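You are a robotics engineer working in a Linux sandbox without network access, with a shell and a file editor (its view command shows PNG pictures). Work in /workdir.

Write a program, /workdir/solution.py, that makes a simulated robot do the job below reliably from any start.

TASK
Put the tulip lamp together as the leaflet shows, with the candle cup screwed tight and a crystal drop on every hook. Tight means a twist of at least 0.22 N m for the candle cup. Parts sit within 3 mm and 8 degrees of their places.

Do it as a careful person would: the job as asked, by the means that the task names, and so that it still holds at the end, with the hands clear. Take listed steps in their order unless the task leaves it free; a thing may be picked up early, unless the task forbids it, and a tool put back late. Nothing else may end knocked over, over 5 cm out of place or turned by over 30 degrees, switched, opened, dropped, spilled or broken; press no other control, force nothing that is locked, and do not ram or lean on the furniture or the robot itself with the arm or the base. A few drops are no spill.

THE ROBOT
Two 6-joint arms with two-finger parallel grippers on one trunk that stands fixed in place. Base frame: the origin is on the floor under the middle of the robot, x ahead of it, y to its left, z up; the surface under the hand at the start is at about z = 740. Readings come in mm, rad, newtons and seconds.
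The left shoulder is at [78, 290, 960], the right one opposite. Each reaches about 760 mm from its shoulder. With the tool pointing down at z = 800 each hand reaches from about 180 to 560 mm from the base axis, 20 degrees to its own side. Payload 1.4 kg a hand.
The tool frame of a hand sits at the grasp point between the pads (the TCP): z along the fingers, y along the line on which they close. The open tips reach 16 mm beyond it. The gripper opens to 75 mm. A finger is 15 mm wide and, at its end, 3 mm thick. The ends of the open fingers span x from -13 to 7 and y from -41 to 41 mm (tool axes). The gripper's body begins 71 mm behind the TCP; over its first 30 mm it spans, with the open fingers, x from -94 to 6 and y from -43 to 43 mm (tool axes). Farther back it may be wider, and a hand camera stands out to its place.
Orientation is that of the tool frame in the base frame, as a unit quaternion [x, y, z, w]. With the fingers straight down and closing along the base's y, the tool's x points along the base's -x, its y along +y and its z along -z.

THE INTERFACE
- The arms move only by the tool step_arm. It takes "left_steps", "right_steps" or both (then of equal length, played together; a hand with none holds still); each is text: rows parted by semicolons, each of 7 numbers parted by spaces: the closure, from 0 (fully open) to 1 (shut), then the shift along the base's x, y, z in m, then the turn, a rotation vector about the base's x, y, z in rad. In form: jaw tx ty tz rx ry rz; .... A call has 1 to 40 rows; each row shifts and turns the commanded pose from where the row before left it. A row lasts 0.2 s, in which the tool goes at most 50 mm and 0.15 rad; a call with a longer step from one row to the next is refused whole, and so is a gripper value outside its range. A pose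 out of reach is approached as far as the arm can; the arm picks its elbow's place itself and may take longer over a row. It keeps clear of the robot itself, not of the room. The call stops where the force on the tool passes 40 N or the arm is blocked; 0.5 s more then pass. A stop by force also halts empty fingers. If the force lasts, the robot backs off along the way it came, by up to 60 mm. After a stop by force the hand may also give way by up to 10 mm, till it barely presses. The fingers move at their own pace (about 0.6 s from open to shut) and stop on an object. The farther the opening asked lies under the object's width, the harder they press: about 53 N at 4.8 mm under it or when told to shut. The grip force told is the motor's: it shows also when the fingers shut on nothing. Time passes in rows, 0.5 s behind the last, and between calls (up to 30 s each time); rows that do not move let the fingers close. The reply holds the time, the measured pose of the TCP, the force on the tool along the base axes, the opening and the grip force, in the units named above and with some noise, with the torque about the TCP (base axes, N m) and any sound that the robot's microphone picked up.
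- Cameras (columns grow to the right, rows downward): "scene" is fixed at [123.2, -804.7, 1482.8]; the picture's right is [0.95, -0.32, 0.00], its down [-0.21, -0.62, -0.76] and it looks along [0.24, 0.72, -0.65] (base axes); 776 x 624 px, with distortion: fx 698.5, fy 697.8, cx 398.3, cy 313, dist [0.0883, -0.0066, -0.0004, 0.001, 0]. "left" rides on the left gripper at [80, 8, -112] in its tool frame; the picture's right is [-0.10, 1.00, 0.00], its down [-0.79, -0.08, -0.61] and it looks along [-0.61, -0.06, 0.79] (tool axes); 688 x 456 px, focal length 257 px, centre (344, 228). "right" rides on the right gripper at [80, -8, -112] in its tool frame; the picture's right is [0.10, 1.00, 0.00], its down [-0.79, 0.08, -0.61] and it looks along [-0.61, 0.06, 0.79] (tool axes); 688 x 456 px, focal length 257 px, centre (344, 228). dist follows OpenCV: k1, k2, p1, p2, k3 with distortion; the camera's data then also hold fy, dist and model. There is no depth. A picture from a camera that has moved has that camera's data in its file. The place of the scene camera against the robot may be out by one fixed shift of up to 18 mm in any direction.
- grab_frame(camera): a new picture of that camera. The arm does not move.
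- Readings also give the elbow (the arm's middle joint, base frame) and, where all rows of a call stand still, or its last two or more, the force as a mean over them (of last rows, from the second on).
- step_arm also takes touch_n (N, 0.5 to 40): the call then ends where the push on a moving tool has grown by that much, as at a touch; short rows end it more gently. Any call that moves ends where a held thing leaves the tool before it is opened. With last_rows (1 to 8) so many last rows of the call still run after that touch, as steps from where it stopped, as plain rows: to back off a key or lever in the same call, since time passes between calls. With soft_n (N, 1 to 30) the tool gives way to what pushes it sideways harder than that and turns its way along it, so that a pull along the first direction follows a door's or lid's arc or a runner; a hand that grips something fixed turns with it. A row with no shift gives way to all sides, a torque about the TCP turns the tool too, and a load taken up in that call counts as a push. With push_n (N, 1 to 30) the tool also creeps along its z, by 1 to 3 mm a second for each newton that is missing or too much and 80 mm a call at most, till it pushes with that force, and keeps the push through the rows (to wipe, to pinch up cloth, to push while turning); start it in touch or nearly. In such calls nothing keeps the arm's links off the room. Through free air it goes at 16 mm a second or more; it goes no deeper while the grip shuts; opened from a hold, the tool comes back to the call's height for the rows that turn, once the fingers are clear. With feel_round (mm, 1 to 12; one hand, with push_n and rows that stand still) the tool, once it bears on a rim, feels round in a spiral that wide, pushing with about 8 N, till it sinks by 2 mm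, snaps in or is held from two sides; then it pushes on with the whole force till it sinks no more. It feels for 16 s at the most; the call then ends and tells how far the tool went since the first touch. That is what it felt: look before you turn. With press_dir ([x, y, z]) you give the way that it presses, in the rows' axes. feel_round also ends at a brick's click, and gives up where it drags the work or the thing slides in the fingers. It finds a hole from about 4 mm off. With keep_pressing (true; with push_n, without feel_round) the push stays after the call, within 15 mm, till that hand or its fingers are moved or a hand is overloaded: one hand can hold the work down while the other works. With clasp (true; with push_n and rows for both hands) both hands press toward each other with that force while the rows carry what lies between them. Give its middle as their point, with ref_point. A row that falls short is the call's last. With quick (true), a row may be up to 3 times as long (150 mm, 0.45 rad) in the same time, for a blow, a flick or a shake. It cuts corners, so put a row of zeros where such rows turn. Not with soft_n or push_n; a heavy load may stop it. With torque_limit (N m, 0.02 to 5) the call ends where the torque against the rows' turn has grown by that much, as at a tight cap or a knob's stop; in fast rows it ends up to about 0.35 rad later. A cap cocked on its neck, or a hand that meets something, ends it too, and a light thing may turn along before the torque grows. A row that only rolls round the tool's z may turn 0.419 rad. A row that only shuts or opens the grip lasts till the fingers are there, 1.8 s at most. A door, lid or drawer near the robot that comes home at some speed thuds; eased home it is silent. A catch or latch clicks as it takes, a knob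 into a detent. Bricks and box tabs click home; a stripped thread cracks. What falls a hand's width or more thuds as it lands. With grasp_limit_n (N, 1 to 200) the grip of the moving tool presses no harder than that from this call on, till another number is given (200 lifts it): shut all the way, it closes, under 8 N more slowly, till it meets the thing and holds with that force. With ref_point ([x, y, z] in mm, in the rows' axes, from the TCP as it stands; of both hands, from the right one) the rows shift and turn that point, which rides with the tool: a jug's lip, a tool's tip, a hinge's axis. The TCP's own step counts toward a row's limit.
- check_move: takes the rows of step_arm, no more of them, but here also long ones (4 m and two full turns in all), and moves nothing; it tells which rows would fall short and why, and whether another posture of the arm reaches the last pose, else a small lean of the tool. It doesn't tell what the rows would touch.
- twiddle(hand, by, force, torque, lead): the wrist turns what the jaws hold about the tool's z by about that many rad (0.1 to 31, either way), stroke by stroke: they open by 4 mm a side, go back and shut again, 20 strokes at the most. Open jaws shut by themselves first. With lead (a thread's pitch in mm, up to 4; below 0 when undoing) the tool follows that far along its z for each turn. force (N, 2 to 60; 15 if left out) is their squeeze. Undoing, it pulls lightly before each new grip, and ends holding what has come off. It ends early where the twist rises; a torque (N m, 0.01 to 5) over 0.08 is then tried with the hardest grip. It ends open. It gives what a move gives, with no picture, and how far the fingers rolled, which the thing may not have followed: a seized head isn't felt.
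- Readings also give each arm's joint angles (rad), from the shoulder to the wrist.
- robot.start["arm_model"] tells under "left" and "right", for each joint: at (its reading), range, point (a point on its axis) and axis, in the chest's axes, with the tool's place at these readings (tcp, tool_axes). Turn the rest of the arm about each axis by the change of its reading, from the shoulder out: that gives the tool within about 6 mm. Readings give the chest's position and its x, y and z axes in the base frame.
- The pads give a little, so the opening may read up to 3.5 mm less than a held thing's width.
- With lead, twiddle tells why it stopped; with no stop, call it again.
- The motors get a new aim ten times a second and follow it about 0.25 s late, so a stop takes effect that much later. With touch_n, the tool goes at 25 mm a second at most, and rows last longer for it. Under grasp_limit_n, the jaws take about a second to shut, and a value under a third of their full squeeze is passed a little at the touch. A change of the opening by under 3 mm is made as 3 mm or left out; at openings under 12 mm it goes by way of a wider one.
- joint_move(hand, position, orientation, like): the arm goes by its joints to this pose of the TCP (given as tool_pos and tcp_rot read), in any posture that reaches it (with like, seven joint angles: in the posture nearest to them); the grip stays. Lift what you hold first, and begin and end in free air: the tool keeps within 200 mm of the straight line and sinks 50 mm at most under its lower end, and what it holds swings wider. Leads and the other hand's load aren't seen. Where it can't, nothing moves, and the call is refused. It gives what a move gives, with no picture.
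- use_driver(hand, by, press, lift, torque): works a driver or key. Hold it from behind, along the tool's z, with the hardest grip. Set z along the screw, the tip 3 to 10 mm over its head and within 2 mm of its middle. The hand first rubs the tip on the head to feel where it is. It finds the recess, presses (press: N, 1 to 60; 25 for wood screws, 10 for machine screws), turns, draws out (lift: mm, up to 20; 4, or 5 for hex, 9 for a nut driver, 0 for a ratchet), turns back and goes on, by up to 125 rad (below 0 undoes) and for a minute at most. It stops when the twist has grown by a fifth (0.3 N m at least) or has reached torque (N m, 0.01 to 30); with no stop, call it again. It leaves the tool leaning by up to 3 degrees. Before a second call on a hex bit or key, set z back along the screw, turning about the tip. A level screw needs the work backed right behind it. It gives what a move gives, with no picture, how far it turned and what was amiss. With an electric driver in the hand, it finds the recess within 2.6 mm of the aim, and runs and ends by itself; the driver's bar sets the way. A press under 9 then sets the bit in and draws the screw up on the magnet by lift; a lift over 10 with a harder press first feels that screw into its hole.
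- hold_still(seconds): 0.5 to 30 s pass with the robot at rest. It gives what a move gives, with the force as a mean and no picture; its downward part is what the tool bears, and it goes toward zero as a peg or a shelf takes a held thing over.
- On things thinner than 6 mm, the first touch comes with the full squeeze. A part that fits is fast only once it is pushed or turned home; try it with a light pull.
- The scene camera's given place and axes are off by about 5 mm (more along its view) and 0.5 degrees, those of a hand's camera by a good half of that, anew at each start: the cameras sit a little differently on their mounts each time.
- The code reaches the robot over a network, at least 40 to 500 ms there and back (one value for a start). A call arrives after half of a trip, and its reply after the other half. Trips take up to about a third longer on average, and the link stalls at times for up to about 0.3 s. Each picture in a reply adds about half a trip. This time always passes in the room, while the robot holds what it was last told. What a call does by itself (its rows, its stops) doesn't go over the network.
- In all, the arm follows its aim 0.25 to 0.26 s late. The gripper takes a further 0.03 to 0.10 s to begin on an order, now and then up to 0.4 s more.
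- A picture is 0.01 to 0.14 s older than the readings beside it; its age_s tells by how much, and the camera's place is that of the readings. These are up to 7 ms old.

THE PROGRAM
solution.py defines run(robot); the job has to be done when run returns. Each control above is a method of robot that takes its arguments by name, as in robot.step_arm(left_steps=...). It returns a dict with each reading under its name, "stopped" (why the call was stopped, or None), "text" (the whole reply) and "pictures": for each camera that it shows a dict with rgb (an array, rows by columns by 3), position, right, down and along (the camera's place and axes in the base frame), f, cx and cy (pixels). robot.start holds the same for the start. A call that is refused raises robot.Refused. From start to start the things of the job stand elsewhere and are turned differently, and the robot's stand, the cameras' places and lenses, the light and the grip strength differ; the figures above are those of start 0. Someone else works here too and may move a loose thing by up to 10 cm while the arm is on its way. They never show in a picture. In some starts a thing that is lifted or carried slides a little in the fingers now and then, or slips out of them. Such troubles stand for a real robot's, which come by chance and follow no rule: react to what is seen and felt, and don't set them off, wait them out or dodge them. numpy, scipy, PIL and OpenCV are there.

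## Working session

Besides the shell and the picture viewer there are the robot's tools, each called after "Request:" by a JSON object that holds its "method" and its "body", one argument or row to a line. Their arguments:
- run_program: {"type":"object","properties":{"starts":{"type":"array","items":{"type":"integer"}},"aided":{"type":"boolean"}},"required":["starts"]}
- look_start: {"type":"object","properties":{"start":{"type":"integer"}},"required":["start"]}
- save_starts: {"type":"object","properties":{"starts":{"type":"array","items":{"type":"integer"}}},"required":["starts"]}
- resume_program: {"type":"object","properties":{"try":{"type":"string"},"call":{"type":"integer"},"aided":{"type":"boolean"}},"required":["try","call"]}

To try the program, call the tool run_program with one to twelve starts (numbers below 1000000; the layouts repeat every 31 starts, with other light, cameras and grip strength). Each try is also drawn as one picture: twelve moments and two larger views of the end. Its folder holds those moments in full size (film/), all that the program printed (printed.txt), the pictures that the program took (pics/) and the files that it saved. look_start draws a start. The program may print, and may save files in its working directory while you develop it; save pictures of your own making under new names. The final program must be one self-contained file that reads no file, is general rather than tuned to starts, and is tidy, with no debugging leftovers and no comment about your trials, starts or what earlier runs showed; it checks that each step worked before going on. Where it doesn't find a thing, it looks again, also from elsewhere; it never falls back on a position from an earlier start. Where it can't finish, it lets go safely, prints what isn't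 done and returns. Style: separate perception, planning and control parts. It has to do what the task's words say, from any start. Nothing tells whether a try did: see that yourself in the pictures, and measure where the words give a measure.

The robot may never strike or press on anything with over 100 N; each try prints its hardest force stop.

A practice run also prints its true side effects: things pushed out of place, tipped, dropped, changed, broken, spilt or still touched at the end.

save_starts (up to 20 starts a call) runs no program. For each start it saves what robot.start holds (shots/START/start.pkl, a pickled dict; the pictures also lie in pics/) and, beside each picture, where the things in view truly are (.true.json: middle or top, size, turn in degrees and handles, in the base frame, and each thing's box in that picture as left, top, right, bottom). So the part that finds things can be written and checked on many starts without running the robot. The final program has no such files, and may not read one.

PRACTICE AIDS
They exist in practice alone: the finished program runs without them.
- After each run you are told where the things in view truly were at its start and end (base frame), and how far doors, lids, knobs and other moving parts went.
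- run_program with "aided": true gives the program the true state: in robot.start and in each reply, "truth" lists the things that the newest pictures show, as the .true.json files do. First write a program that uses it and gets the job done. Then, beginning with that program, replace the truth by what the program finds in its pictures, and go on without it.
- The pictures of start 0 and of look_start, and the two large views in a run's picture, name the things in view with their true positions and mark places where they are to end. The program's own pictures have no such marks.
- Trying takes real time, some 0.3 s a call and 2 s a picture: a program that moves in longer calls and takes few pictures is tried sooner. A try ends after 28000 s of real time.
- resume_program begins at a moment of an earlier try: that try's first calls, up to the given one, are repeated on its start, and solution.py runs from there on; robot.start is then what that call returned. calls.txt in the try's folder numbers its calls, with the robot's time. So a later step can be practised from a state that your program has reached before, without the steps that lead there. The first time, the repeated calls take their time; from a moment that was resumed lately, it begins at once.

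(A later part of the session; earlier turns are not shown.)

Request:
{"method": "run_program", "body": {
  "starts": [209,199,198,191,205,216,186,187,194,200],
  "aided": true
}}

```text
start 209: the program ran to its end; ended at 1172 s after 530 calls; force stops 0; side effects: none; picture: runs/045_start209/film.png
truly, at the start (base frame, mm): lamp foot middle [419.0, -108.0, 816.0], turned 91.0 degrees; lamp stem middle [303.0, -118.0, 790.0], turned 118.0 degrees; drip dish middle [376.0, 60.0, 747.0], turned 83.0 degrees; crystal drop middle [386.0, -245.0, 782.0], turned 8.0 degrees; crystal drop middle [396.0, -314.0, 782.0], turned 8.0 degrees; crystal drop middle [405.0, -384.0, 782.0], turned 8.0 degrees; crystal drop middle [456.0, -236.0, 782.0], turned 8.0 degrees; crystal drop middle [465.0, -305.0, 782.0], turned 8.0 degrees; crystal drop middle [475.0, -374.0, 782.0], turned 8.0 degrees; stub candle middle [221.0, -116.0, 780.0], turned 167.0 degrees; tulip shade middle [538.0, 163.0, 801.0], turned -33.0 degrees; candle cup middle [216.0, 216.0, 760.0], turned 1.0 degrees; prism rack middle [430.0, -310.0, 754.0], turned -82.0 degrees; candle block middle [360.0, 290.0, 752.0], turned -90.0 degrees; leaflet middle [644.0, -379.0, 873.0], turned -91.0 degrees
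truly, at the end (base frame, mm): lamp foot middle [424.0, -49.0, 816.0], turned 95.0 degrees; lamp stem middle [424.0, -49.0, 820.0], turned 149.0 degrees; drip dish middle [424.0, -50.0, 877.0], turned 44.0 degrees; crystal drop middle [438.0, -106.0, 839.0], turned 106.0 degrees; crystal drop middle [480.0, -66.0, 839.0], turned 166.0 degrees; crystal drop middle [465.0, -9.0, 839.0], turned -135.0 degrees; crystal drop middle [409.0, 6.0, 839.0], turned -74.0 degrees; crystal drop middle [368.0, -34.0, 839.0], turned -15.0 degrees; crystal drop middle [383.0, -90.0, 839.0], turned 44.0 degrees; tulip shade middle [424.0, -49.0, 964.0], turned -23.0 degrees; candle cup middle [424.0, -49.0, 900.0], turned -67.0 degrees; candle block middle [360.0, 290.0, 752.0], turned -90.0 degrees; prism rack middle [430.0, -310.0, 754.0], turned -82.0 degrees; leaflet middle [644.0, -379.0, 873.0], turned -91.0 degrees
Trouble: the fingers don't get round the foot
Trouble: the fingers don't get round the foot
The lamp is together.

start 199: the program ran to its end; ended at 771 s after 348 calls; force stops 0; side effects: ll dish on the floor; picture: runs/045_start199/film.png
truly, at the start (base frame, mm): lamp foot middle [762.0, -322.0, 816.0], turned -99.0 degrees; lamp stem middle [744.0, -202.0, 790.0], turned -5.0 degrees; drip dish middle [698.0, -21.0, 747.0], turned -21.0 degrees; crystal drop middle [497.0, -250.0, 782.0], turned -2.0 degrees; crystal drop middle [494.0, -320.0, 782.0], turned -2.0 degrees; crystal drop middle [492.0, -390.0, 782.0], turned -2.0 degrees; crystal drop middle [567.0, -252.0, 782.0], turned -2.0 degrees; crystal drop middle [564.0, -322.0, 782.0], turned -2.0 degrees; crystal drop middle [561.0, -392.0, 782.0], turned -2.0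 degrees; stub candle middle [531.0, 323.0, 780.0], turned 12.0 degrees; tulip shade middle [536.0, 88.0, 801.0], turned -71.0 degrees; candle cup middle [482.0, -72.0, 760.0], turned 148.0 degrees; prism rack middle [529.0, -321.0, 754.0], turned -92.0 degrees
truly, at the end (base frame, mm): lamp foot middle [491.0, 225.0, 816.0], turned -49.0 degrees; lamp stem middle [491.0, 225.0, 820.0], turned 64.0 degrees; drip dish middle [365.0, 639.0, 7.0], turned 107.0 degrees; crystal drop middle [497.0, -250.0, 782.0], turned -2.0 degrees; crystal drop middle [494.0, -320.0, 782.0], turned -2.0 degrees; crystal drop middle [492.0, -390.0, 782.0], turned -2.0 degrees; crystal drop middle [567.0, -252.0, 782.0], turned -2.0 degrees; crystal drop middle [564.0, -322.0, 782.0], turned -2.0 degrees; crystal drop middle [561.0, -392.0, 782.0], turned -2.0 degrees; stub candle middle [531.0, 323.0, 780.0], turned 12.0 degrees; tulip shade middle [536.0, 88.0, 801.0], turned -71.0 degrees; candle cup middle [482.0, -72.0, 760.0], turned 148.0 degrees; prism rack middle [529.0, -321.0, 754.0], turned -92.0 degrees
Trouble: the stem doesn't sit in its place
Trouble: the dish isn't where it was
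Trouble: the dish doesn't sit in the hand as it should
Trouble: the dish slipped out
Trouble: the dish is nowhere to be seen
Trouble: the dish is nowhere to be seen
Trouble: the dish is nowhere to be seen
Trouble: the dish is nowhere to be seen
Trouble: the dish is nowhere to be seen
Not done: put the dish on

start 198: the program ran to its end; ended at 1126 s after 463 calls; force stops 0; side effects: none; picture: runs/045_start198/film.png
truly, at the start (base frame, mm): lamp foot middle [543.0, -15.0, 816.0], turned -105.0 degrees; lamp stem middle [378.0, 201.0, 790.0], turned 13.0 degrees; drip dish middle [361.0, -30.0, 747.0], turned 23.0 degrees; crystal drop middle [385.0, -200.0, 782.0], turned -19.0 degrees; crystal drop middle [362.0, -266.0, 782.0], turned -19.0 degrees; crystal drop middle [339.0, -332.0, 782.0], turned -19.0 degrees; crystal drop middle [451.0, -223.0, 782.0], turned -19.0 degrees; crystal drop middle [428.0, -289.0, 782.0], turned -19.0 degrees; crystal drop middle [405.0, -355.0, 782.0], turned -19.0 degrees; stub candle middle [642.0, 12.0, 780.0], turned 172.0 degrees; tulip shade middle [641.0, 184.0, 801.0], turned 107.0 degrees; candle cup middle [368.0, 313.0, 760.0], turned -29.0 degrees; prism rack middle [395.0, -278.0, 754.0], turned -109.0 degrees; candle block middle [460.0, 340.0, 752.0], turned -90.0 degrees
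truly, at the end (base frame, mm): lamp foot middle [420.0, 106.0, 816.0], turned -111.0 degrees; lamp stem middle [420.0, 106.0, 820.0], turned 0.0 degrees; drip dish middle [420.0, 105.0, 877.0], turned 1.0 degrees; crystal drop middle [478.0, 106.0, 839.0], turned -178.0 degrees; crystal drop middle [449.0, 55.0, 839.0], turned 123.0 degrees; crystal drop middle [448.0, 156.0, 839.0], turned -116.0 degrees; crystal drop middle [392.0, 54.0, 839.0], turned 62.0 degrees; crystal drop middle [362.0, 104.0, 839.0], turned 2.0 degrees; crystal drop middle [390.0, 155.0, 839.0], turned -58.0 degrees; stub candle middle [420.0, 106.0, 943.0], turned -167.0 degrees; tulip shade middle [421.0, 106.0, 964.0], turned 107.0 degrees; candle cup middle [420.0, 106.0, 900.0], turned -85.0 degrees; prism rack middle [395.0, -278.0, 754.0], turned -109.0 degrees; candle block middle [460.0, 340.0, 752.0], turned -90.0 degrees
Trouble: the drop 4 doesn't hang on its hook
The lamp is together.

start 191: the program ran to its end; ended at 1111 s after 507 calls; force stops 0; side effects: none; picture: runs/045_start191/film.png
truly, at the start (base frame, mm): lamp foot middle [654.0, 14.0, 816.0], turned -11.0 degrees; lamp stem middle [467.0, 322.0, 790.0], turned 135.0 degrees; drip dish middle [491.0, 148.0, 747.0], turned -1.0 degrees; crystal drop middle [473.0, -238.0, 782.0], turned -6.0 degrees; crystal drop middle [465.0, -308.0, 782.0], turned -6.0 degrees; crystal drop middle [457.0, -377.0, 782.0], turned -6.0 degrees; crystal drop middle [542.0, -246.0, 782.0], turned -6.0 degrees; crystal drop middle [535.0, -315.0, 782.0], turned -6.0 degrees; crystal drop middle [527.0, -385.0, 782.0], turned -6.0 degrees; stub candle middle [659.0, 202.0, 780.0], turned 6.0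 degrees; tulip shade middle [811.0, 266.0, 801.0], turned 31.0 degrees; candle cup middle [462.0, -10.0, 760.0], turned 3.0 degrees; prism rack middle [500.0, -311.0, 754.0], turned -96.0 degrees
truly, at the end (base frame, mm): lamp foot middle [475.0, -99.0, 816.0], turned -20.0 degrees; lamp stem middle [475.0, -100.0, 820.0], turned 95.0 degrees; drip dish middle [475.0, -99.0, 877.0], turned -23.0 degrees; crystal drop middle [469.0, -41.0, 839.0], turned -80.0 degrees; crystal drop middle [482.0, -156.0, 839.0], turned 100.0 degrees; crystal drop middle [528.0, -122.0, 839.0], turned 159.0 degrees; crystal drop middle [422.0, -75.0, 839.0], turned -22.0 degrees; crystal drop middle [429.0, -134.0, 839.0], turned 37.0 degrees; crystal drop middle [522.0, -64.0, 839.0], turned -142.0 degrees; stub candle middle [475.0, -99.0, 943.0], turned -32.0 degrees; tulip shade middle [476.0, -99.0, 964.0], turned -61.0 degrees; candle cup middle [475.0, -99.0, 900.0], turned 25.0 degrees; prism rack middle [500.0, -311.0, 754.0], turned -96.0 degrees; candle block middle [560.0, 340.0, 752.0], turned -90.0 degrees
The lamp is together.

start 205: the program ran to its end; ended at 1247 s after 559 calls; force stops 0; side effects: none; picture: runs/045_start205/film.png
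truly, at the start (base frame, mm): lamp foot middle [482.0, -119.0, 816.0], turned -93.0 degrees; lamp stem middle [613.0, -176.0, 790.0], turned 144.0 degrees; drip dish middle [557.0, 56.0, 747.0], turned -174.0 degrees; crystal drop middle [378.0, -309.0, 782.0], turned 28.0 degrees; crystal drop middle [411.0, -370.0, 782.0], turned 28.0 degrees; crystal drop middle [445.0, -432.0, 782.0], turned 28.0 degrees; crystal drop middle [440.0, -275.0, 782.0], turned 28.0 degrees; crystal drop middle [473.0, -337.0, 782.0], turned 28.0 degrees; crystal drop middle [506.0, -399.0, 782.0], turned 28.0 degrees; stub candle middle [622.0, 303.0, 780.0], turned 173.0 degrees; tulip shade middle [751.0, 110.0, 801.0], turned -144.0 degrees; candle cup middle [388.0, 310.0, 760.0], turned -146.0 degrees; prism rack middle [442.0, -354.0, 754.0], turned -62.0 degrees; candle block middle [510.0, 340.0, 752.0], turned -90.0 degrees
truly, at the end (base frame, mm): lamp foot middle [371.0, 142.0, 816.0], turned 2.0 degrees; lamp stem middle [371.0, 141.0, 820.0], turned -79.0 degrees; drip dish middle [371.0, 142.0, 877.0], turned -65.0 degrees; crystal drop middle [429.0, 138.0, 839.0], turned 176.0 degrees; crystal drop middle [405.0, 190.0, 839.0], turned -124.0 degrees; crystal drop middle [314.0, 147.0, 839.0], turned -4.0 degrees; crystal drop middle [347.0, 195.0, 839.0], turned -64.0 degrees; crystal drop middle [338.0, 95.0, 839.0], turned 53.0 degrees; crystal drop middle [396.0, 90.0, 839.0], turned 114.0 degrees; stub candle middle [372.0, 142.0, 943.0], turned 156.0 degrees; tulip shade middle [373.0, 143.0, 964.0], turned -164.0 degrees; candle cup middle [371.0, 142.0, 900.0], turned -58.0 degrees; prism rack middle [442.0, -354.0, 754.0], turned -62.0 degrees; candle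 block middle [510.0, 340.0, 752.0], turned -90.0 degrees
Trouble: the candle doesn't sit in the hand as it should
Trouble: the candle doesn't sit in its place
The lamp is together.

start 216: the program ran to its end; ended at 1169 s after 531 calls; force stops 0; side effects: none; picture: runs/045_start216/film.png
truly, at the start (base frame, mm): lamp foot middle [517.0, -156.0, 816.0], turned -15.0 degrees; lamp stem middle [681.0, -142.0, 790.0], turned 169.0 degrees; drip dish middle [483.0, 30.0, 747.0], turned -146.0 degrees; crystal drop middle [383.0, -400.0, 782.0], turned 36.0 degrees; crystal drop middle [425.0, -457.0, 782.0], turned 36.0 degrees; crystal drop middle [466.0, -514.0, 782.0], turned 36.0 degrees; crystal drop middle [440.0, -359.0, 782.0], turned 36.0 degrees; crystal drop middle [481.0, -416.0, 782.0], turned 36.0 degrees; crystal drop middle [523.0, -472.0, 782.0], turned 36.0 degrees; stub candle middle [580.0, 188.0, 780.0], turned -62.0 degrees; tulip shade middle [725.0, -48.0, 801.0], turned -176.0 degrees; candle cup middle [353.0, -110.0, 760.0], turned -87.0 degrees; candle block middle [510.0, 190.0, 752.0], turned -90.0 degrees; prism rack middle [453.0, -436.0, 754.0], turned -54.0 degrees
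truly, at the end (base frame, mm): lamp foot middle [390.0, 156.0, 816.0], turned -103.0 degrees; lamp stem middle [390.0, 155.0, 820.0], turned 76.0 degrees; drip dish middle [390.0, 156.0, 877.0], turned 67.0 degrees; crystal drop middle [425.0, 110.0, 839.0], turned 129.0 degrees; crystal drop middle [448.0, 163.0, 839.0], turned -171.0 degrees; crystal drop middle [354.0, 202.0, 839.0], turned -52.0 degrees; crystal drop middle [332.0, 149.0, 839.0], turned 8.0 degrees; crystal drop middle [368.0, 102.0, 839.0], turned 67.0 degrees; stub candle middle [390.0, 156.0, 943.0], turned -43.0 degrees; tulip shade middle [391.0, 155.0, 964.0], turned -103.0 degrees; candle cup middle [390.0, 156.0, 900.0], turned 162.0 degrees; prism rack middle [453.0, -436.0, 754.0], turned -54.0 degrees; candle block middle [510.0, 190.0, 752.0], turned -90.0 degrees
Trouble: the drop 3 isn't where it was
The lamp is together.

start 186: the program ran to its end; ended at 1244 s after 497 calls; force stops 0; side effects: none; picture: runs/045_start186/film.png
truly, at the start (base frame, mm): lamp foot middle [500.0, 42.0, 816.0], turned -99.0 degrees; lamp stem middle [265.0, 216.0, 790.0], turned 54.0 degrees; drip dish middle [273.0, 32.0, 747.0], turned 25.0 degrees; crystal drop middle [390.0, -151.0, 782.0], turned -19.0 degrees; crystal drop middle [368.0, -218.0, 782.0], turned -19.0 degrees; crystal drop middle [345.0, -284.0, 782.0], turned -19.0 degrees; crystal drop middle [457.0, -174.0, 782.0], turned -19.0 degrees; crystal drop middle [434.0, -240.0, 782.0], turned -19.0 degrees; crystal drop middle [412.0, -306.0, 782.0], turned -19.0 degrees; stub candle middle [252.0, 338.0, 780.0], turned 146.0 degrees; tulip shade middle [543.0, 195.0, 801.0], turned -86.0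 degrees; candle cup middle [420.0, 181.0, 760.0], turned -102.0 degrees; candle block middle [360.0, 340.0, 752.0], turned -90.0 degrees; prism rack middle [401.0, -229.0, 754.0], turned -109.0 degrees; leaflet middle [639.0, -342.0, 873.0], turned -91.0 degrees
truly, at the end (base frame, mm): lamp foot middle [448.0, 64.0, 816.0], turned -29.0 degrees; lamp stem middle [448.0, 64.0, 820.0], turned 55.0 degrees; drip dish middle [448.0, 64.0, 877.0], turned 156.0 degrees; crystal drop middle [500.0, 40.0, 839.0], turned 158.0 degrees; crystal drop middle [442.0, 122.0, 839.0], turned -78.0 degrees; crystal drop middle [494.0, 98.0, 839.0], turned -142.0 degrees; crystal drop middle [453.0, 6.0, 839.0], turned 95.0 degrees; crystal drop middle [401.0, 29.0, 839.0], turned 36.0 degrees; crystal drop middle [395.0, 87.0, 839.0], turned -22.0 degrees; tulip shade middle [449.0, 63.0, 964.0], turned -89.0 degrees; candle cup middle [448.0, 64.0, 900.0], turned -53.0 degrees; prism rack middle [401.0, -229.0, 754.0], turned -109.0 degrees; leaflet middle [639.0, -342.0, 873.0], turned -91.0 degrees
Trouble: the shade isn't where it was
The lamp is together.

start 187: the program ran to its end; ended at 1529 s after 616 calls; force stops 0; side effects: none; picture: runs/045_start187/film.png
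truly, at the start (base frame, mm): lamp foot middle [564.0, -89.0, 816.0], turned 173.0 degrees; lamp stem middle [483.0, 98.0, 790.0], turned 134.0 degrees; drip dish middle [330.0, 28.0, 747.0], turned -111.0 degrees; crystal drop middle [364.0, -190.0, 782.0], turned 4.0 degrees; crystal drop middle [368.0, -260.0, 782.0], turned 4.0 degrees; crystal drop middle [373.0, -330.0, 782.0], turned 4.0 degrees; crystal drop middle [434.0, -186.0, 782.0], turned 4.0 degrees; crystal drop middle [438.0, -256.0, 782.0], turned 4.0 degrees; crystal drop middle [443.0, -326.0, 782.0], turned 4.0 degrees; stub candle middle [448.0, 284.0, 780.0], turned 117.0 degrees; tulip shade middle [548.0, 395.0, 801.0], turned -6.0 degrees; candle cup middle [519.0, 21.0, 760.0], turned -176.0 degrees; prism rack middle [403.0, -258.0, 754.0], turned -86.0 degrees; candle block middle [410.0, 390.0, 752.0], turned -90.0 degrees; leaflet middle [771.0, -214.0, 873.0], turned -89.0 degrees
truly, at the end (base frame, mm): lamp foot middle [361.0, 229.0, 816.0], turned 106.0 degrees; lamp stem middle [361.0, 229.0, 820.0], turned -116.0 degrees; drip dish middle [361.0, 229.0, 877.0], turned -168.0 degrees; crystal drop middle [418.0, 241.0, 839.0], turned -166.0 degrees; crystal drop middle [400.0, 186.0, 839.0], turned 133.0 degrees; crystal drop middle [322.0, 272.0, 839.0], turned -47.0 degrees; crystal drop middle [305.0, 216.0, 839.0], turned 13.0 degrees; crystal drop middle [343.0, 174.0, 839.0], turned 72.0 degrees; tulip shade middle [362.0, 230.0, 964.0], turned -17.0 degrees; candle cup middle [361.0, 229.0, 900.0], turned 79.0 degrees; candle block middle [410.0, 390.0, 752.0], turned -90.0 degrees; prism rack middle [404.0, -257.0, 754.0], turned -86.0 degrees
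Trouble: the stem slipped out
Trouble: the stem doesn't sit in the hand as it should
Trouble: the stem has to be taken anew
Trouble: the drop 2 has missed its hook
The lamp is together.

start 194: the program ran to its end; ended at 1176 s after 487 calls; force stops 0; side effects: none; picture: runs/045_start194/film.png
truly, at the start (base frame, mm): lamp foot middle [606.0, -233.0, 816.0], turned 71.0 degrees; lamp stem middle [532.0, 56.0, 790.0], turned -83.0 degrees; drip dish middle [391.0, 52.0, 747.0], turned -91.0 degrees; crystal drop middle [357.0, -318.0, 782.0], turned -10.0 degrees; crystal drop middle [345.0, -387.0, 782.0], turned -10.0 degrees; crystal drop middle [332.0, -455.0, 782.0], turned -10.0 degrees; crystal drop middle [426.0, -330.0, 782.0], turned -10.0 degrees; crystal drop middle [413.0, -399.0, 782.0], turned -10.0 degrees; crystal drop middle [401.0, -468.0, 782.0], turned -10.0 degrees; stub candle middle [488.0, 139.0, 780.0], turned -7.0 degrees; tulip shade middle [665.0, 144.0, 801.0], turned -55.0 degrees; candle cup middle [508.0, 342.0, 760.0], turned -180.0 degrees; prism rack middle [379.0, -393.0, 754.0], turned -100.0 degrees; candle block middle [460.0, 240.0, 752.0], turned -90.0 degrees
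truly, at the end (base frame, mm): lamp foot middle [329.0, 204.0, 816.0], turned 78.0 degrees; lamp stem middle [330.0, 204.0, 820.0], turned -129.0 degrees; drip dish middle [330.0, 204.0, 877.0], turned -128.0 degrees; crystal drop middle [308.0, 257.0, 839.0], turned -66.0 degrees; crystal drop middle [387.0, 196.0, 839.0], turned 172.0 degrees; crystal drop middle [365.0, 250.0, 839.0], turned -127.0 degrees; crystal drop middle [352.0, 150.0, 839.0], turned 113.0 degrees; crystal drop middle [294.0, 158.0, 839.0], turned 54.0 degrees; crystal drop middle [272.0, 211.0, 839.0], turned -7.0 degrees; tulip shade middle [331.0, 205.0, 964.0], turned -44.0 degrees; candle cup middle [329.0, 204.0, 900.0], turned 71.0 degrees; prism rack middle [379.0, -393.0, 754.0], turned -100.0 degrees; candle block middle [460.0, 240.0, 752.0], turned -90.0 degrees
Trouble: the foot slipped out
The lamp is together.

start 200: the program ran to its end; ended at 1173 s after 494 calls; force stops 0; side effects: none; picture: runs/045_start200/film.png
truly, at the start (base frame, mm): lamp foot middle [484.0, 61.0, 816.0], turned -87.0 degrees; lamp stem middle [487.0, 420.0, 790.0], turned -123.0 degrees; drip dish middle [297.0, 166.0, 747.0], turned -161.0 degrees; crystal drop middle [384.0, -147.0, 782.0], turned -21.0 degrees; crystal drop middle [358.0, -212.0, 782.0], turned -21.0 degrees; crystal drop middle [333.0, -278.0, 782.0], turned -21.0 degrees; crystal drop middle [449.0, -172.0, 782.0], turned -21.0 degrees; crystal drop middle [424.0, -238.0, 782.0], turned -21.0 degrees; crystal drop middle [398.0, -303.0, 782.0], turned -21.0 degrees; stub candle middle [677.0, 241.0, 780.0], turned -44.0 degrees; tulip shade middle [479.0, 219.0, 801.0], turned 47.0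 degrees; candle cup middle [356.0, 339.0, 760.0], turned -68.0 degrees; prism rack middle [391.0, -225.0, 754.0], turned -111.0 degrees; candle block middle [360.0, 440.0, 752.0], turned -90.0 degrees; leaflet middle [681.0, -288.0, 873.0], turned -106.0 degrees
truly, at the end (base frame, mm): lamp foot middle [349.0, 68.0, 816.0], turned -58.0 degrees; lamp stem middle [349.0, 68.0, 820.0], turned -130.0 degrees; drip dish middle [349.0, 68.0, 877.0], turned 87.0 degrees; crystal drop middle [401.0, 94.0, 839.0], turned -151.0 degrees; crystal drop middle [297.0, 43.0, 839.0], turned 29.0 degrees; crystal drop middle [397.0, 36.0, 839.0], turned 149.0 degrees; crystal drop middle [346.0, 11.0, 839.0], turned 87.0 degrees; crystal drop middle [300.0, 100.0, 839.0], turned -33.0 degrees; crystal drop middle [352.0, 126.0, 839.0], turned -92.0 degrees; tulip shade middle [350.0, 69.0, 964.0], turned 22.0 degrees; candle cup middle [349.0, 68.0, 900.0], turned -104.0 degrees; candle block middle [360.0, 440.0, 752.0], turned -90.0 degrees; prism rack middle [391.0, -225.0, 754.0], turned -111.0 degrees
Trouble: the lamp has been moved
The lamp is together.
```

```bash
cd /workdir; n=$(grep -n "fit dish" runs/045_start199/log.txt | head -1 | cut -d: -f1); sed -n $((n-14)),$((n+105))p runs/045_start199/log.txt | grep -v nudge | cut -c1-210
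```

```text
  95   218s   70c  !! fit the stem doesn't sit in its place
  95   218s   70c PRINT Trouble: the stem doesn't sit in its place
  95   218s   70c recover stem
  95   218s   70c  back_out
  96   220s   70c   jaws R (68.3,) -> 68.3
  96   220s   70c  seek stem
  97   224s   71c   follow L miss[ 0.7 -0.6 -0.6] q[ 4  1  1 -4  6  4] bias[2 0 1 2 2 0] load[0 0 0 0] F[-1  0  0] 
  98   229s   71c   follow R miss[-6.1 -3.9 -4.3] q[ 4  4  3 26 -2  4] bias[ 0  2 -9 -7  2  0] load[0 0 0 0] F[ 0 -2 -1] 
 101   229s   74c    search stem False 
 101   229s   74c   relocate stem True [490. 228. 768.]
 101   229s   74c  seek foot
 104   229s   76c    search foot True [489. 228.]
 104   229s   76c   relocate foot True [489. 228. 740.]
 104   229s   77c fit stem
 104   229s   77c fit dish
 104   229s   77c  bring dish
 104   229s   77c   make_handy dish
 104   229s   78c    pick_up dish [..8]
 104   229s   78c     approach dish Pick(right,tilt40,az0) [..1]
 105   240s   78c      jaws R (24,) -> 23.8
 106   244s   78c      follow R miss[-5.4  1.4 -5.4] q[ 6  1 12  4  3  2] bias[ 2  2 -5 -6  3  1] load[0 0 0 0] F[ 0 -1  0] 
 107   244s   78c      look R di:61/209 ho:62/50 | stem[ 0.6  0.  28.4] lean0.4 TRUE c[ 0. -1.] z30.0 t0 ft0
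 108   248s   78c      follow R miss[-2.4  0.1 -3.3] q[ 1 -2 14 -7 -4 -5] bias[ 3  2  1 -9  3  1] load[0 0 0 0] F[-3 -1 -1] 
 109   248s   79c      look R di:51/191 ho:53/49 | stem[ 0.6  0.  28.4] lean0.4 TRUE c[ 0. -1.] z30.0 t0 ft0
 110   250s   79c      follow R miss[-2.2 -0.7 -4.2] q[ 0  3  6 -1 -1 -1] bias[ 3  3  3 -9  3  1] load[0 0 0 0] F[-3  0  1] 
 111   251s   79c      trim R 0.70
 112   253s   79c     jaws R (0, 200) -> 1.7
 113   255s   79c     follow R miss[2.2 0.6 5.5] q[-1 -5 -7  2 -1  0] bias[  3   1   0 -12   3   1] load[40 25 10  2] F[-2  0 -2] 
 114   255s   79c     look R di:59/156 ho:51/42 | dish[ 204.7 -248.2   24.5] lean1.7 TRUE c[ 204. -248.] z24.0 t1 ft0
 114   255s   79c    set_down dish R
 115   260s   79c     follow R miss[-1.7 -0.5  0.7] q[-1 -6  6  3 -3 -1] bias[  2  -1   2 -11   2   1] load[32 22 11  0] F[ 1  0 -1] 
 116   260s   80c      search_in_hand INHAND dish False 0.55
 116   260s   80c     look R sh:76/156 di:54/155 ra:74/429 cu:79/282 dr3:76/176 dr6:79/171 ho:48/42 | dish[ 100.9 -347.4   30.7] lean0.5 TRUE c[ 102. -346.] z28.0 t1 ft0
 117   263s   80c     follow R miss[-1.7 -0.5 -1.7] q[ 1  1  2  4  1 -2] bias[  2  -1   2 -11   2   1] load[32 22 11  0] F[ 0  1 -2] 
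 118   266s   80c     follow R miss[-0.6 -0.6 -2.1] q[ 0  5  0  0  1 -4] bias[  2  -1   2 -11   2   1] load[32 21 11  0] F[0 0 1] 
 118   266s   80c     let_go R None [..6]
 119   267s   80c      jaws R (24,) -> 23.8
 121   270s   80c      follow R miss[-2.4 -0.7 -1.8] q[1 0 4 4 4 1] bias[  2  -1   4 -10   2   1] load[0 0 0 0] F[ 2  0 -1] 
 122   270s   80c     look R di:64/216 ra:68/504 cu:85/260 dr3:70/244 dr6:75/164 ho:75/52 | stem[ 0.6  0.  28.5] lean0.4 TRUE c[ 0. -1.] z30.0 t0 ft0
 122   270s   80c   pick_up dish
 122   270s   80c    approach dish Pick(left,tilt50,az0) [..1]
 123   273s   80c     jaws L (48,) -> 48.2
 123   273s   80c     park R [..18]
 124   277s   81c      follow R miss[-0.9  2.   1. ] q[ 6 -3 -1  7  1  8] bias[ 4 -2  3 -7  3  3] load[0 0 0 0] F[-1 -1 -2] 
 125   283s   81c     follow L miss[2.  2.1 1.5] q[-5 -2  0  1 -3 -3] bias[ 0 -1  1  2  1 -1] load[0 0 0 0] F[-2  0 -1] 
 126   283s   81c     look L di:50/289 ra:70/467 cu:55/421 ho:26/52 | stem[ 0.6  0.  28.5] lean0.4 TRUE c[ 0. -1.] z30.0 t0 ft0
 127   286s   81c     follow L miss[-1.1 -0.1 -3. ] q[ 0  4  4 -5 -4  1] bias[ 0  0  2  1  1 -1] load[0 0 0 0] F[0 0 0] 
 128   286s   82c      search dish False 
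 128   286s   82c     look L di:36/384 ra:65/329 cu:59/197 ho:16/81 | stem[ 0.6  0.  28.5] lean0.4 TRUE c[ 0. -1.] z30.0 t0 ft0
 128   286s   82c     !! approach the dish isn't where it was
 128   286s   82c    !! pick_up the dish isn't where it was
 128   286s   82c   !! bring the dish isn't where it was
 128   286s   82c  !! fit the dish isn't where it was
 128   286s   82c PRINT Trouble: the dish isn't where it was
 128   286s   82c recover dish
 128   286s   82c  back_out
 129   288s   82c   jaws L (48.2,) -> 48.2
 130   292s   82c   follow L miss[-0.4  0.5  1.7] q[-1 -5  1  6  0  2] bias[ 0 -2  2  3  1 -1] load[0 0 0 0] F[ 2 -1  0] 
 131   293s   82c   jaws R (24,) -> 23.8
 131   293s   82c  seek dish
 132   297s   82c   follow L miss[-0.1 -0.9  0.6] q[  2   5 -12  10   1   2] bias[ 1  0 -2  6  1  0] load[0 0 0 0] F[-2  1  0] 
 133   300s   82c   follow R miss[ 0.7 -0.3 -1.7] q[-1  8 -7  4 -2 -3] bias[ 4  1  1 -6  2  2] load[0 0 0 0] F[-1  0 -1] 
 136   300s   84c    search dish True [ 592. -117.]
 136   300s   84c   relocate dish True [ 592. -117.  740.]
 136   300s   85c  seek foot
 137   309s   86c   follow L miss[-2.9  0.2 -0.1] q[ 1 -7  8  2 -2  1] bias[ 1 -2  1  7  0  0] load[0 0 0 0] F[1 0 1] 
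 137   309s   86c   park R
 138   312s   86c    follow R miss[-1.6  1.2 -1.8] q[ 1 -3 11 -1 -2 -5] bias[ 5  0  5 -6  1  1] load[0 0 0 0] F[1 0 0] 
 141   312s   87c    search foot True [489. 227.]
 141   312s   87c   relocate foot True [489. 227. 740.]
 141   312s   88c fit dish
 141   312s   88c  bring dish
 141   312s   88c   make_handy dish
 141   312s   88c   pick_up dish
 141   312s   88c    approach dish Pick(left,tilt50,az0) [..1]
 142   317s   88c     jaws L (48,) -> 48.2
 143   322s   88c     follow L miss[ 1.  -0.2 -0.5] q[ 0  2  1 -9  2  0] bias[ 1 -1  1  4  1  0] load[0 0 0 0] F[-1  0  0] 
 144   322s   89c     look L di:53/298 ra:72/496 cu:60/381 ho:39/60 | stem[ 0.6  0.1 28.5] lean0.2 TRUE c[ 0. -1.] z30.0 t0 ft0
 145   326s   89c     follow L miss[-2.  -1.  -2.5] q[ 2  1  9 -9 -4 -2] bias[ 2 -1  5  1  1  0] load[0 0 0 0] F[0 0 0] 
 146   326s   89c      search dish False 
 146   326s   89c     look L di:35/386 ra:66/331 cu:58/197 ho:35/84 | stem[ 0.6  0.1 28.5] lean0.2 TRUE c[ 0. -1.] z30.0 t0 ft0
 147   328s   89c     follow L miss[-1.1 -0.4 -3.1] q[ 2  7 -5  4  1  1] bias[2 1 3 2 1 0] load[0 0 0 0] F[-2  1  1] 
 150   332s   89c     trim L 2.29
 151   334s   89c    jaws L (0, 200) -> 28.7
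 152   337s   89c    follow L miss[ 1.9 -1.3  4.8] q[ 0 -3 -7  0  1  1] bias[2 0 3 2 1 0] load[39 24 10  1] F[-1  1 -1] 
 153   337s   90c     search_in_hand INHAND dish False 0.35
 153   337s   90c    look L di:34/362 ra:74/509 cu:51/206 ho:10/86 | dish[ 104.1 -347.3   26.4] lean1.1 TRUE c[ 104. -346.] z25.0 t1 ft0
 153   337s   90c    !! pick_up the dish doesn't sit in the hand as it should
 153   337s   90c   !! bring the dish doesn't sit in the hand as it should
 153   337s   90c  !! fit the dish doesn't sit in the hand as it should
 153   337s   90c PRINT Trouble: the dish doesn't sit in the hand as it should
 153   337s   90c recover dish
 153   337s   90c  back_out
 154   340s   90c   follow L miss[ 2.2 -1.2  8.1] q[ -1 -17  14 -17  -1   0] bias[ 2 -5  3 -3  1  0] load[39 24 10  1] F[ 5 -4 -1] 
 155   341s   90c   jaws R (24,) -> 23.8
 157   341s   91c   search_in_hand INHAND dish False 0.36
 157   341s   91c  look LR di:35/371 ra:74/676 cu:67/310 dr5:78/159 ho:16/92 | dish[ 102.1 -346.9   27.2] lean2.2 TRUE c[ 100. -344.] z24.0 t2 ft0
 157   341s   91c  seek foot
 157   341s   92c   park L
 158   349s   92c REPLY step_arm stopped in row 24 (left hand): the held thing left the tool; the commanded pose is now the measured one | left joints allow a turn about the tool's z of: [1.571, -2.618] heard: 
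 159   350s   92c REPLY joint_move None | heard: thud
 159   350s   92c     !! follow the dish slipped out
 159   350s   92c    !! park the dish slipped out
 159   350s   92c   !! seek the dish slipped out
 159   350s   92c  !! recover the dish slipped out
 159   350s   92c PRINT Trouble: the dish slipped out
 159   350s   92c recover dish
 159   350s   92c  back_out
 160   352s   92c   jaws L (48,) -> 48.5
 161   354s   92c   follow L miss[0.2 1.1 0.3] q[-4  6 -9  7 -1  0] bias[ 2 -3  0 -1  1  0] load[0 0 0 0] F[0 0 0] 
 162   356s   92c   jaws R (24,) -> 23.8
 162   356s   92c  seek dish
 163   363s   93c   follow L miss[-2.1 -0.9 -1.7] q[ 0 -2  6  3 -2  2] bias[ 2 -4  2  0  0  1] load[0 0 0 0] F[0 0 0] 
 163   363s   93c   park R
 166   363s   95c    search dish False 
 166   363s   95c   relocate dish False [404. 356. 967.]
```

```bash
cd /workdir; python3 dev/ov.py 045_start199 2.4 2 144,dish,180 146,dish,180 153,dish,180 156,dish,180
```

```text
(no output)
```

View /workdir/view/m.png

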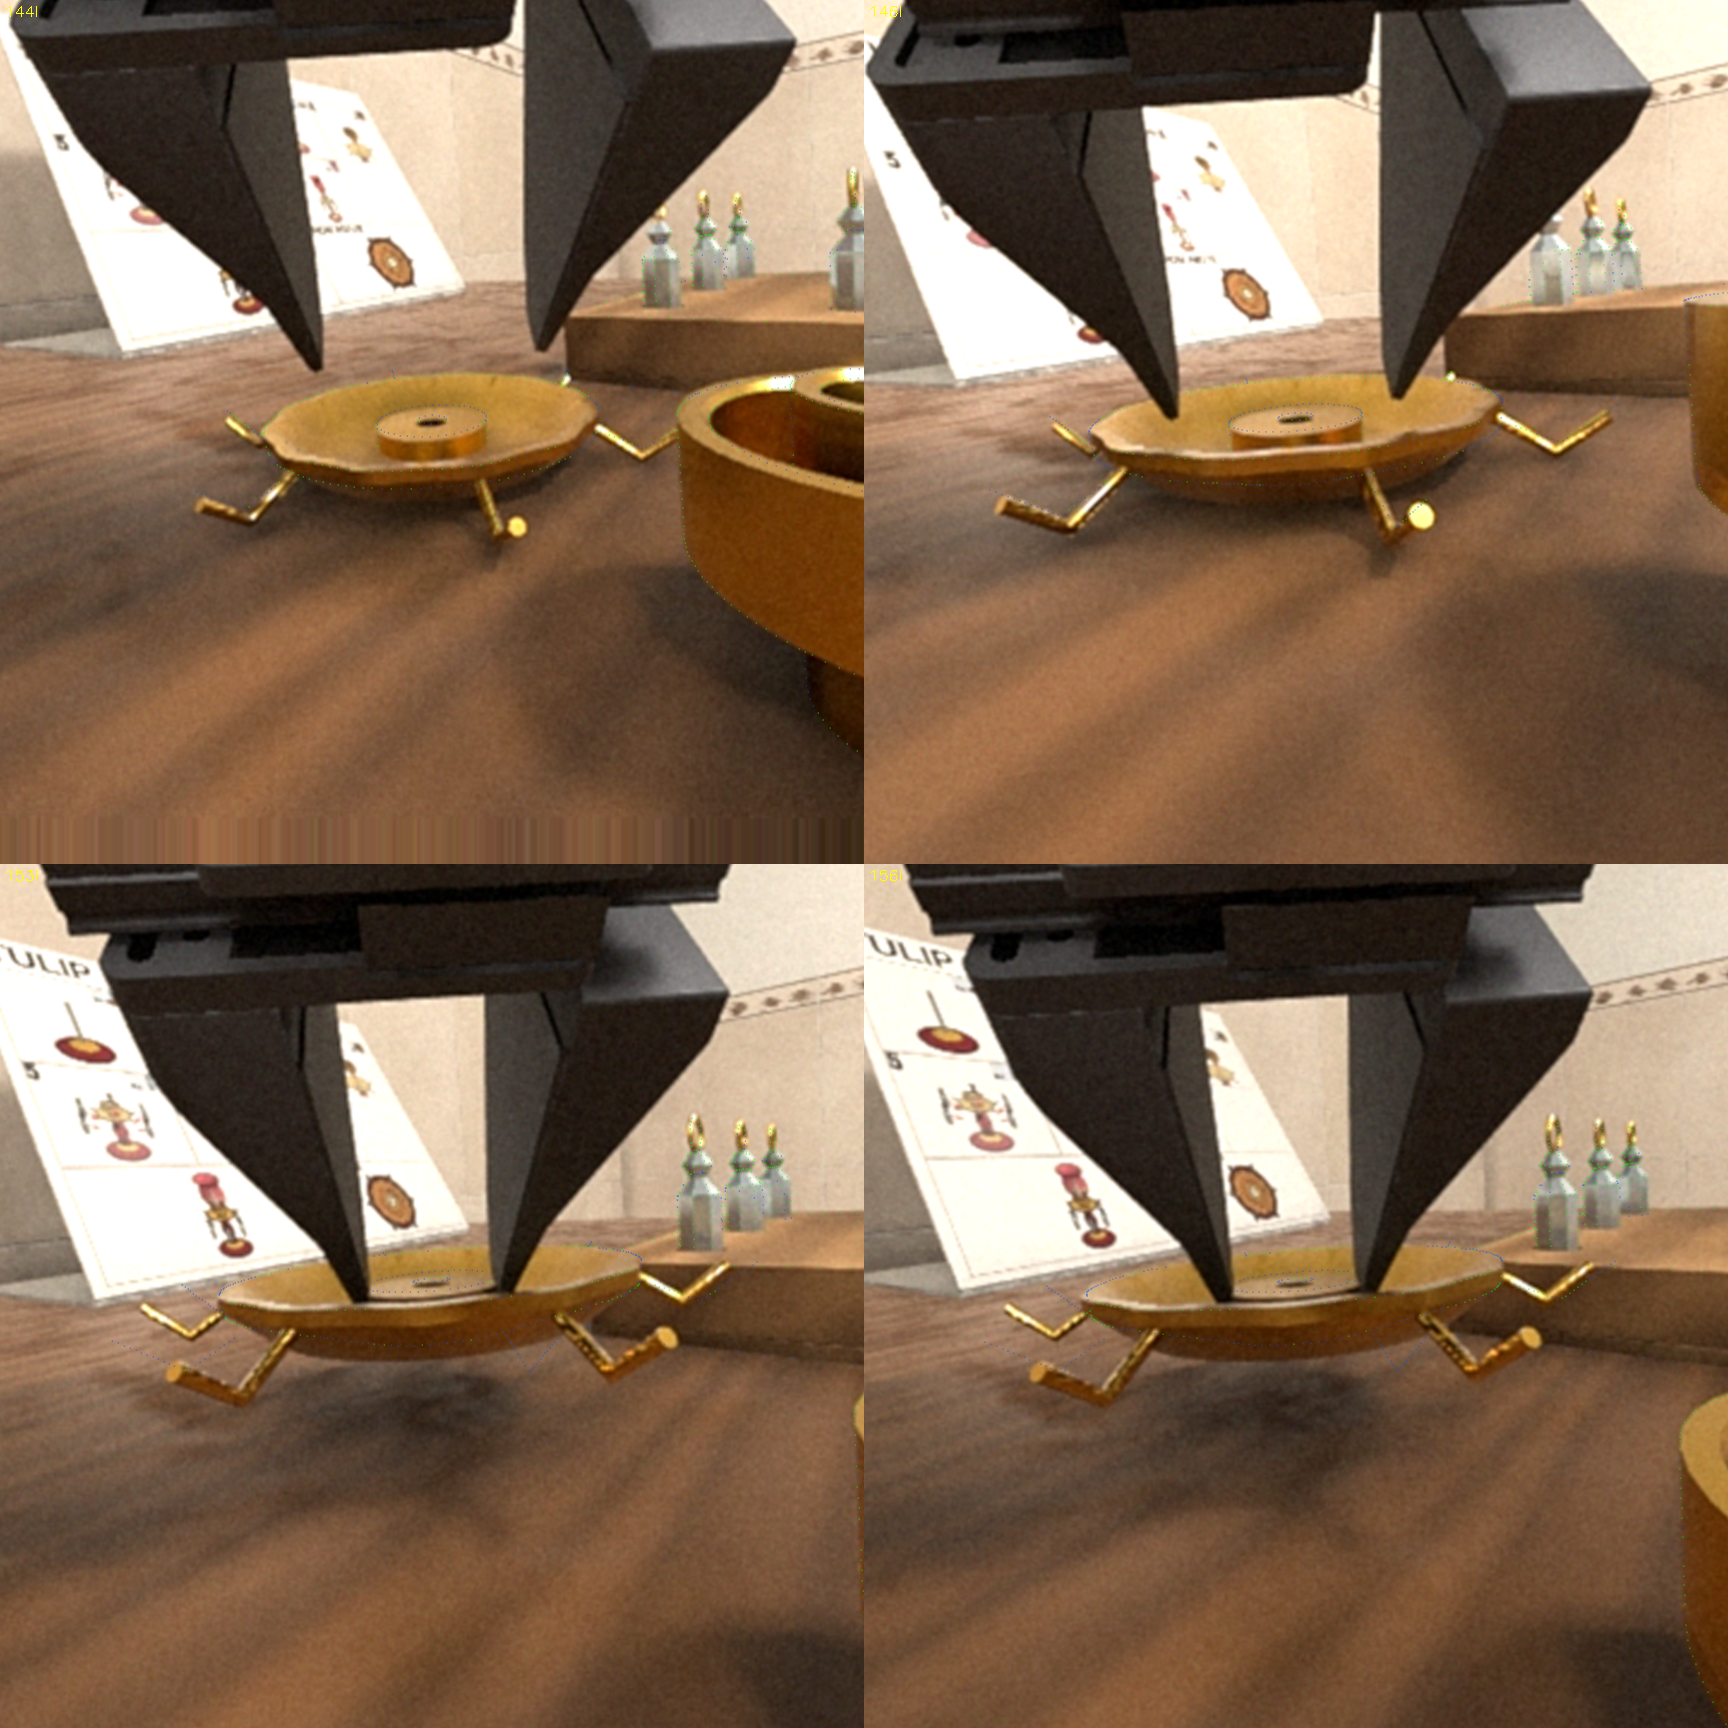

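```bash
cd /workdir; for f in runs/03[1-9]_start*/log.txt runs/04*_start*/log.txt; do awk -v f=$(basename $(dirname $f)) '/approach dish/{t=$6;s=1} s&&/jaws . \(0/{o=$NF; s=2} s==2&&/ look /{match($0,/di:[0-9]+/); print t,o,substr($0,RSTART,RLENGTH),f; s=0}' $f; done | sed 's/Pick(left,//;s/Pick(right,//' | sort | awk '{k=$1; a[k]=a[k]" "$2"/"substr($3,4)} END{for(k in a) print k,a[k]}' | sort; grep -n "finger_shape" -A16 src/27_robot.py | head -50
```

```text
tilt0,az0)  28.8/71 28.8/72 28.8/72 28.9/73 28.9/75 30.7/71 30.8/65 30.8/69 30.8/76 30.9/73 30.9/74 31.0/76
tilt10,az0)  28.6/71 28.7/70 28.8/71 28.9/71 28.9/72 28.9/72 29.6/71 30.3/68 30.3/69 30.3/72 30.4/71 30.4/72 30.4/72 30.4/74 30.6/69 30.7/73 30.9/74
tilt20,az0)  28.5/65 28.6/61 28.6/61 28.6/67 28.8/71 28.9/66 30.7/61 30.7/64 30.7/66 30.8/61 30.8/62 30.8/63 30.8/65 30.8/68 30.9/61 30.9/65
tilt30,az0)  28.4/61 28.6/63 28.6/63 28.9/57 30.7/62 30.8/64
tilt40,az0)  1.7/59 1.9/44 28.8/55 30.7/49 30.7/52 30.8/53
tilt50,az0)  28.7/34
28:def finger_shape(opening, margin=0):
29-    return Shape(*(Block([(x, side * (opening / 2 + y), z + margin * (z > 0))
30-                          for z, back, thick in ends for x in (back - margin, 6 + margin)
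31-                          for y in (-margin / 3, thick + margin)])
32-                   for side in (1, -1) for ends in zip(FINGER_SECTIONS, FINGER_SECTIONS[1:])))
33-
34-
35-def finger_borders(opening):
36-    """The edges of the fingers that their own camera sees."""
37-    paths, outward = [], []
38-    for side in (1, -1):
39-        pad = side * opening / 2
40-        paths += [[(7.6, pad + side * y, z) for y, z in ((2.4, 10.9), (6.8, -14), (19.3, -43.9))],
41-                  [(-22.7, pad, -8), (-43.2, pad, -40)]]
42-        outward += [(0, side, 0), (0, -side, 0)]
43-    return Shape(Borders(paths, outward, BLACK))
44-
```

```bash
cd /workdir; for f in runs/04[0-5]_start*/log.txt; do awk -v f=$(basename $(dirname $f)) '/approach dish/{t=$6;s=1;k=0} s&&/ look /{k++; if(k==2){print t,f,$1; s=0}}' $f; done | sed 's/Pick(left,//;s/Pick(right,//' | sort -r | awk '{c[$1]++; if(c[$1]<=($1~/tilt[45]/?5:2)) print $2,$3}' > /tmp/dish_calls.txt; for f in runs/045_start{209,198,191,205,216,186}/log.txt; do awk -v f=$(basename $(dirname $f)) '/enter cup/{s=1} s&&/ look LR/{print f,$1; exit}' $f; done >> /tmp/dish_calls.txt; cat /tmp/dish_calls.txt | tr '\n' ';'; time (cat /tmp/dish_calls.txt | xargs -P2 -L1 timeout 200 python3 dev/replay.py 2>&1 | sort | uniq -c)
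```

```text
045_start199 146;045_start199 128;042_start168 95;042_start168 185;042_start168 167;045_start199 109;045_start191 79;042_start168 75;042_start160 81;045_start205 76;042_start174 84;045_start216 100;045_start209 76;045_start198 79;045_start186 87;045_start200 94;045_start194 97;045_start209 133;045_start198 118;045_start191 120;045_start205 122;045_start216 141;045_start186 125;     23 saved
real	1m34.769s
user	3m1.142s
sys	0m3.632s
```

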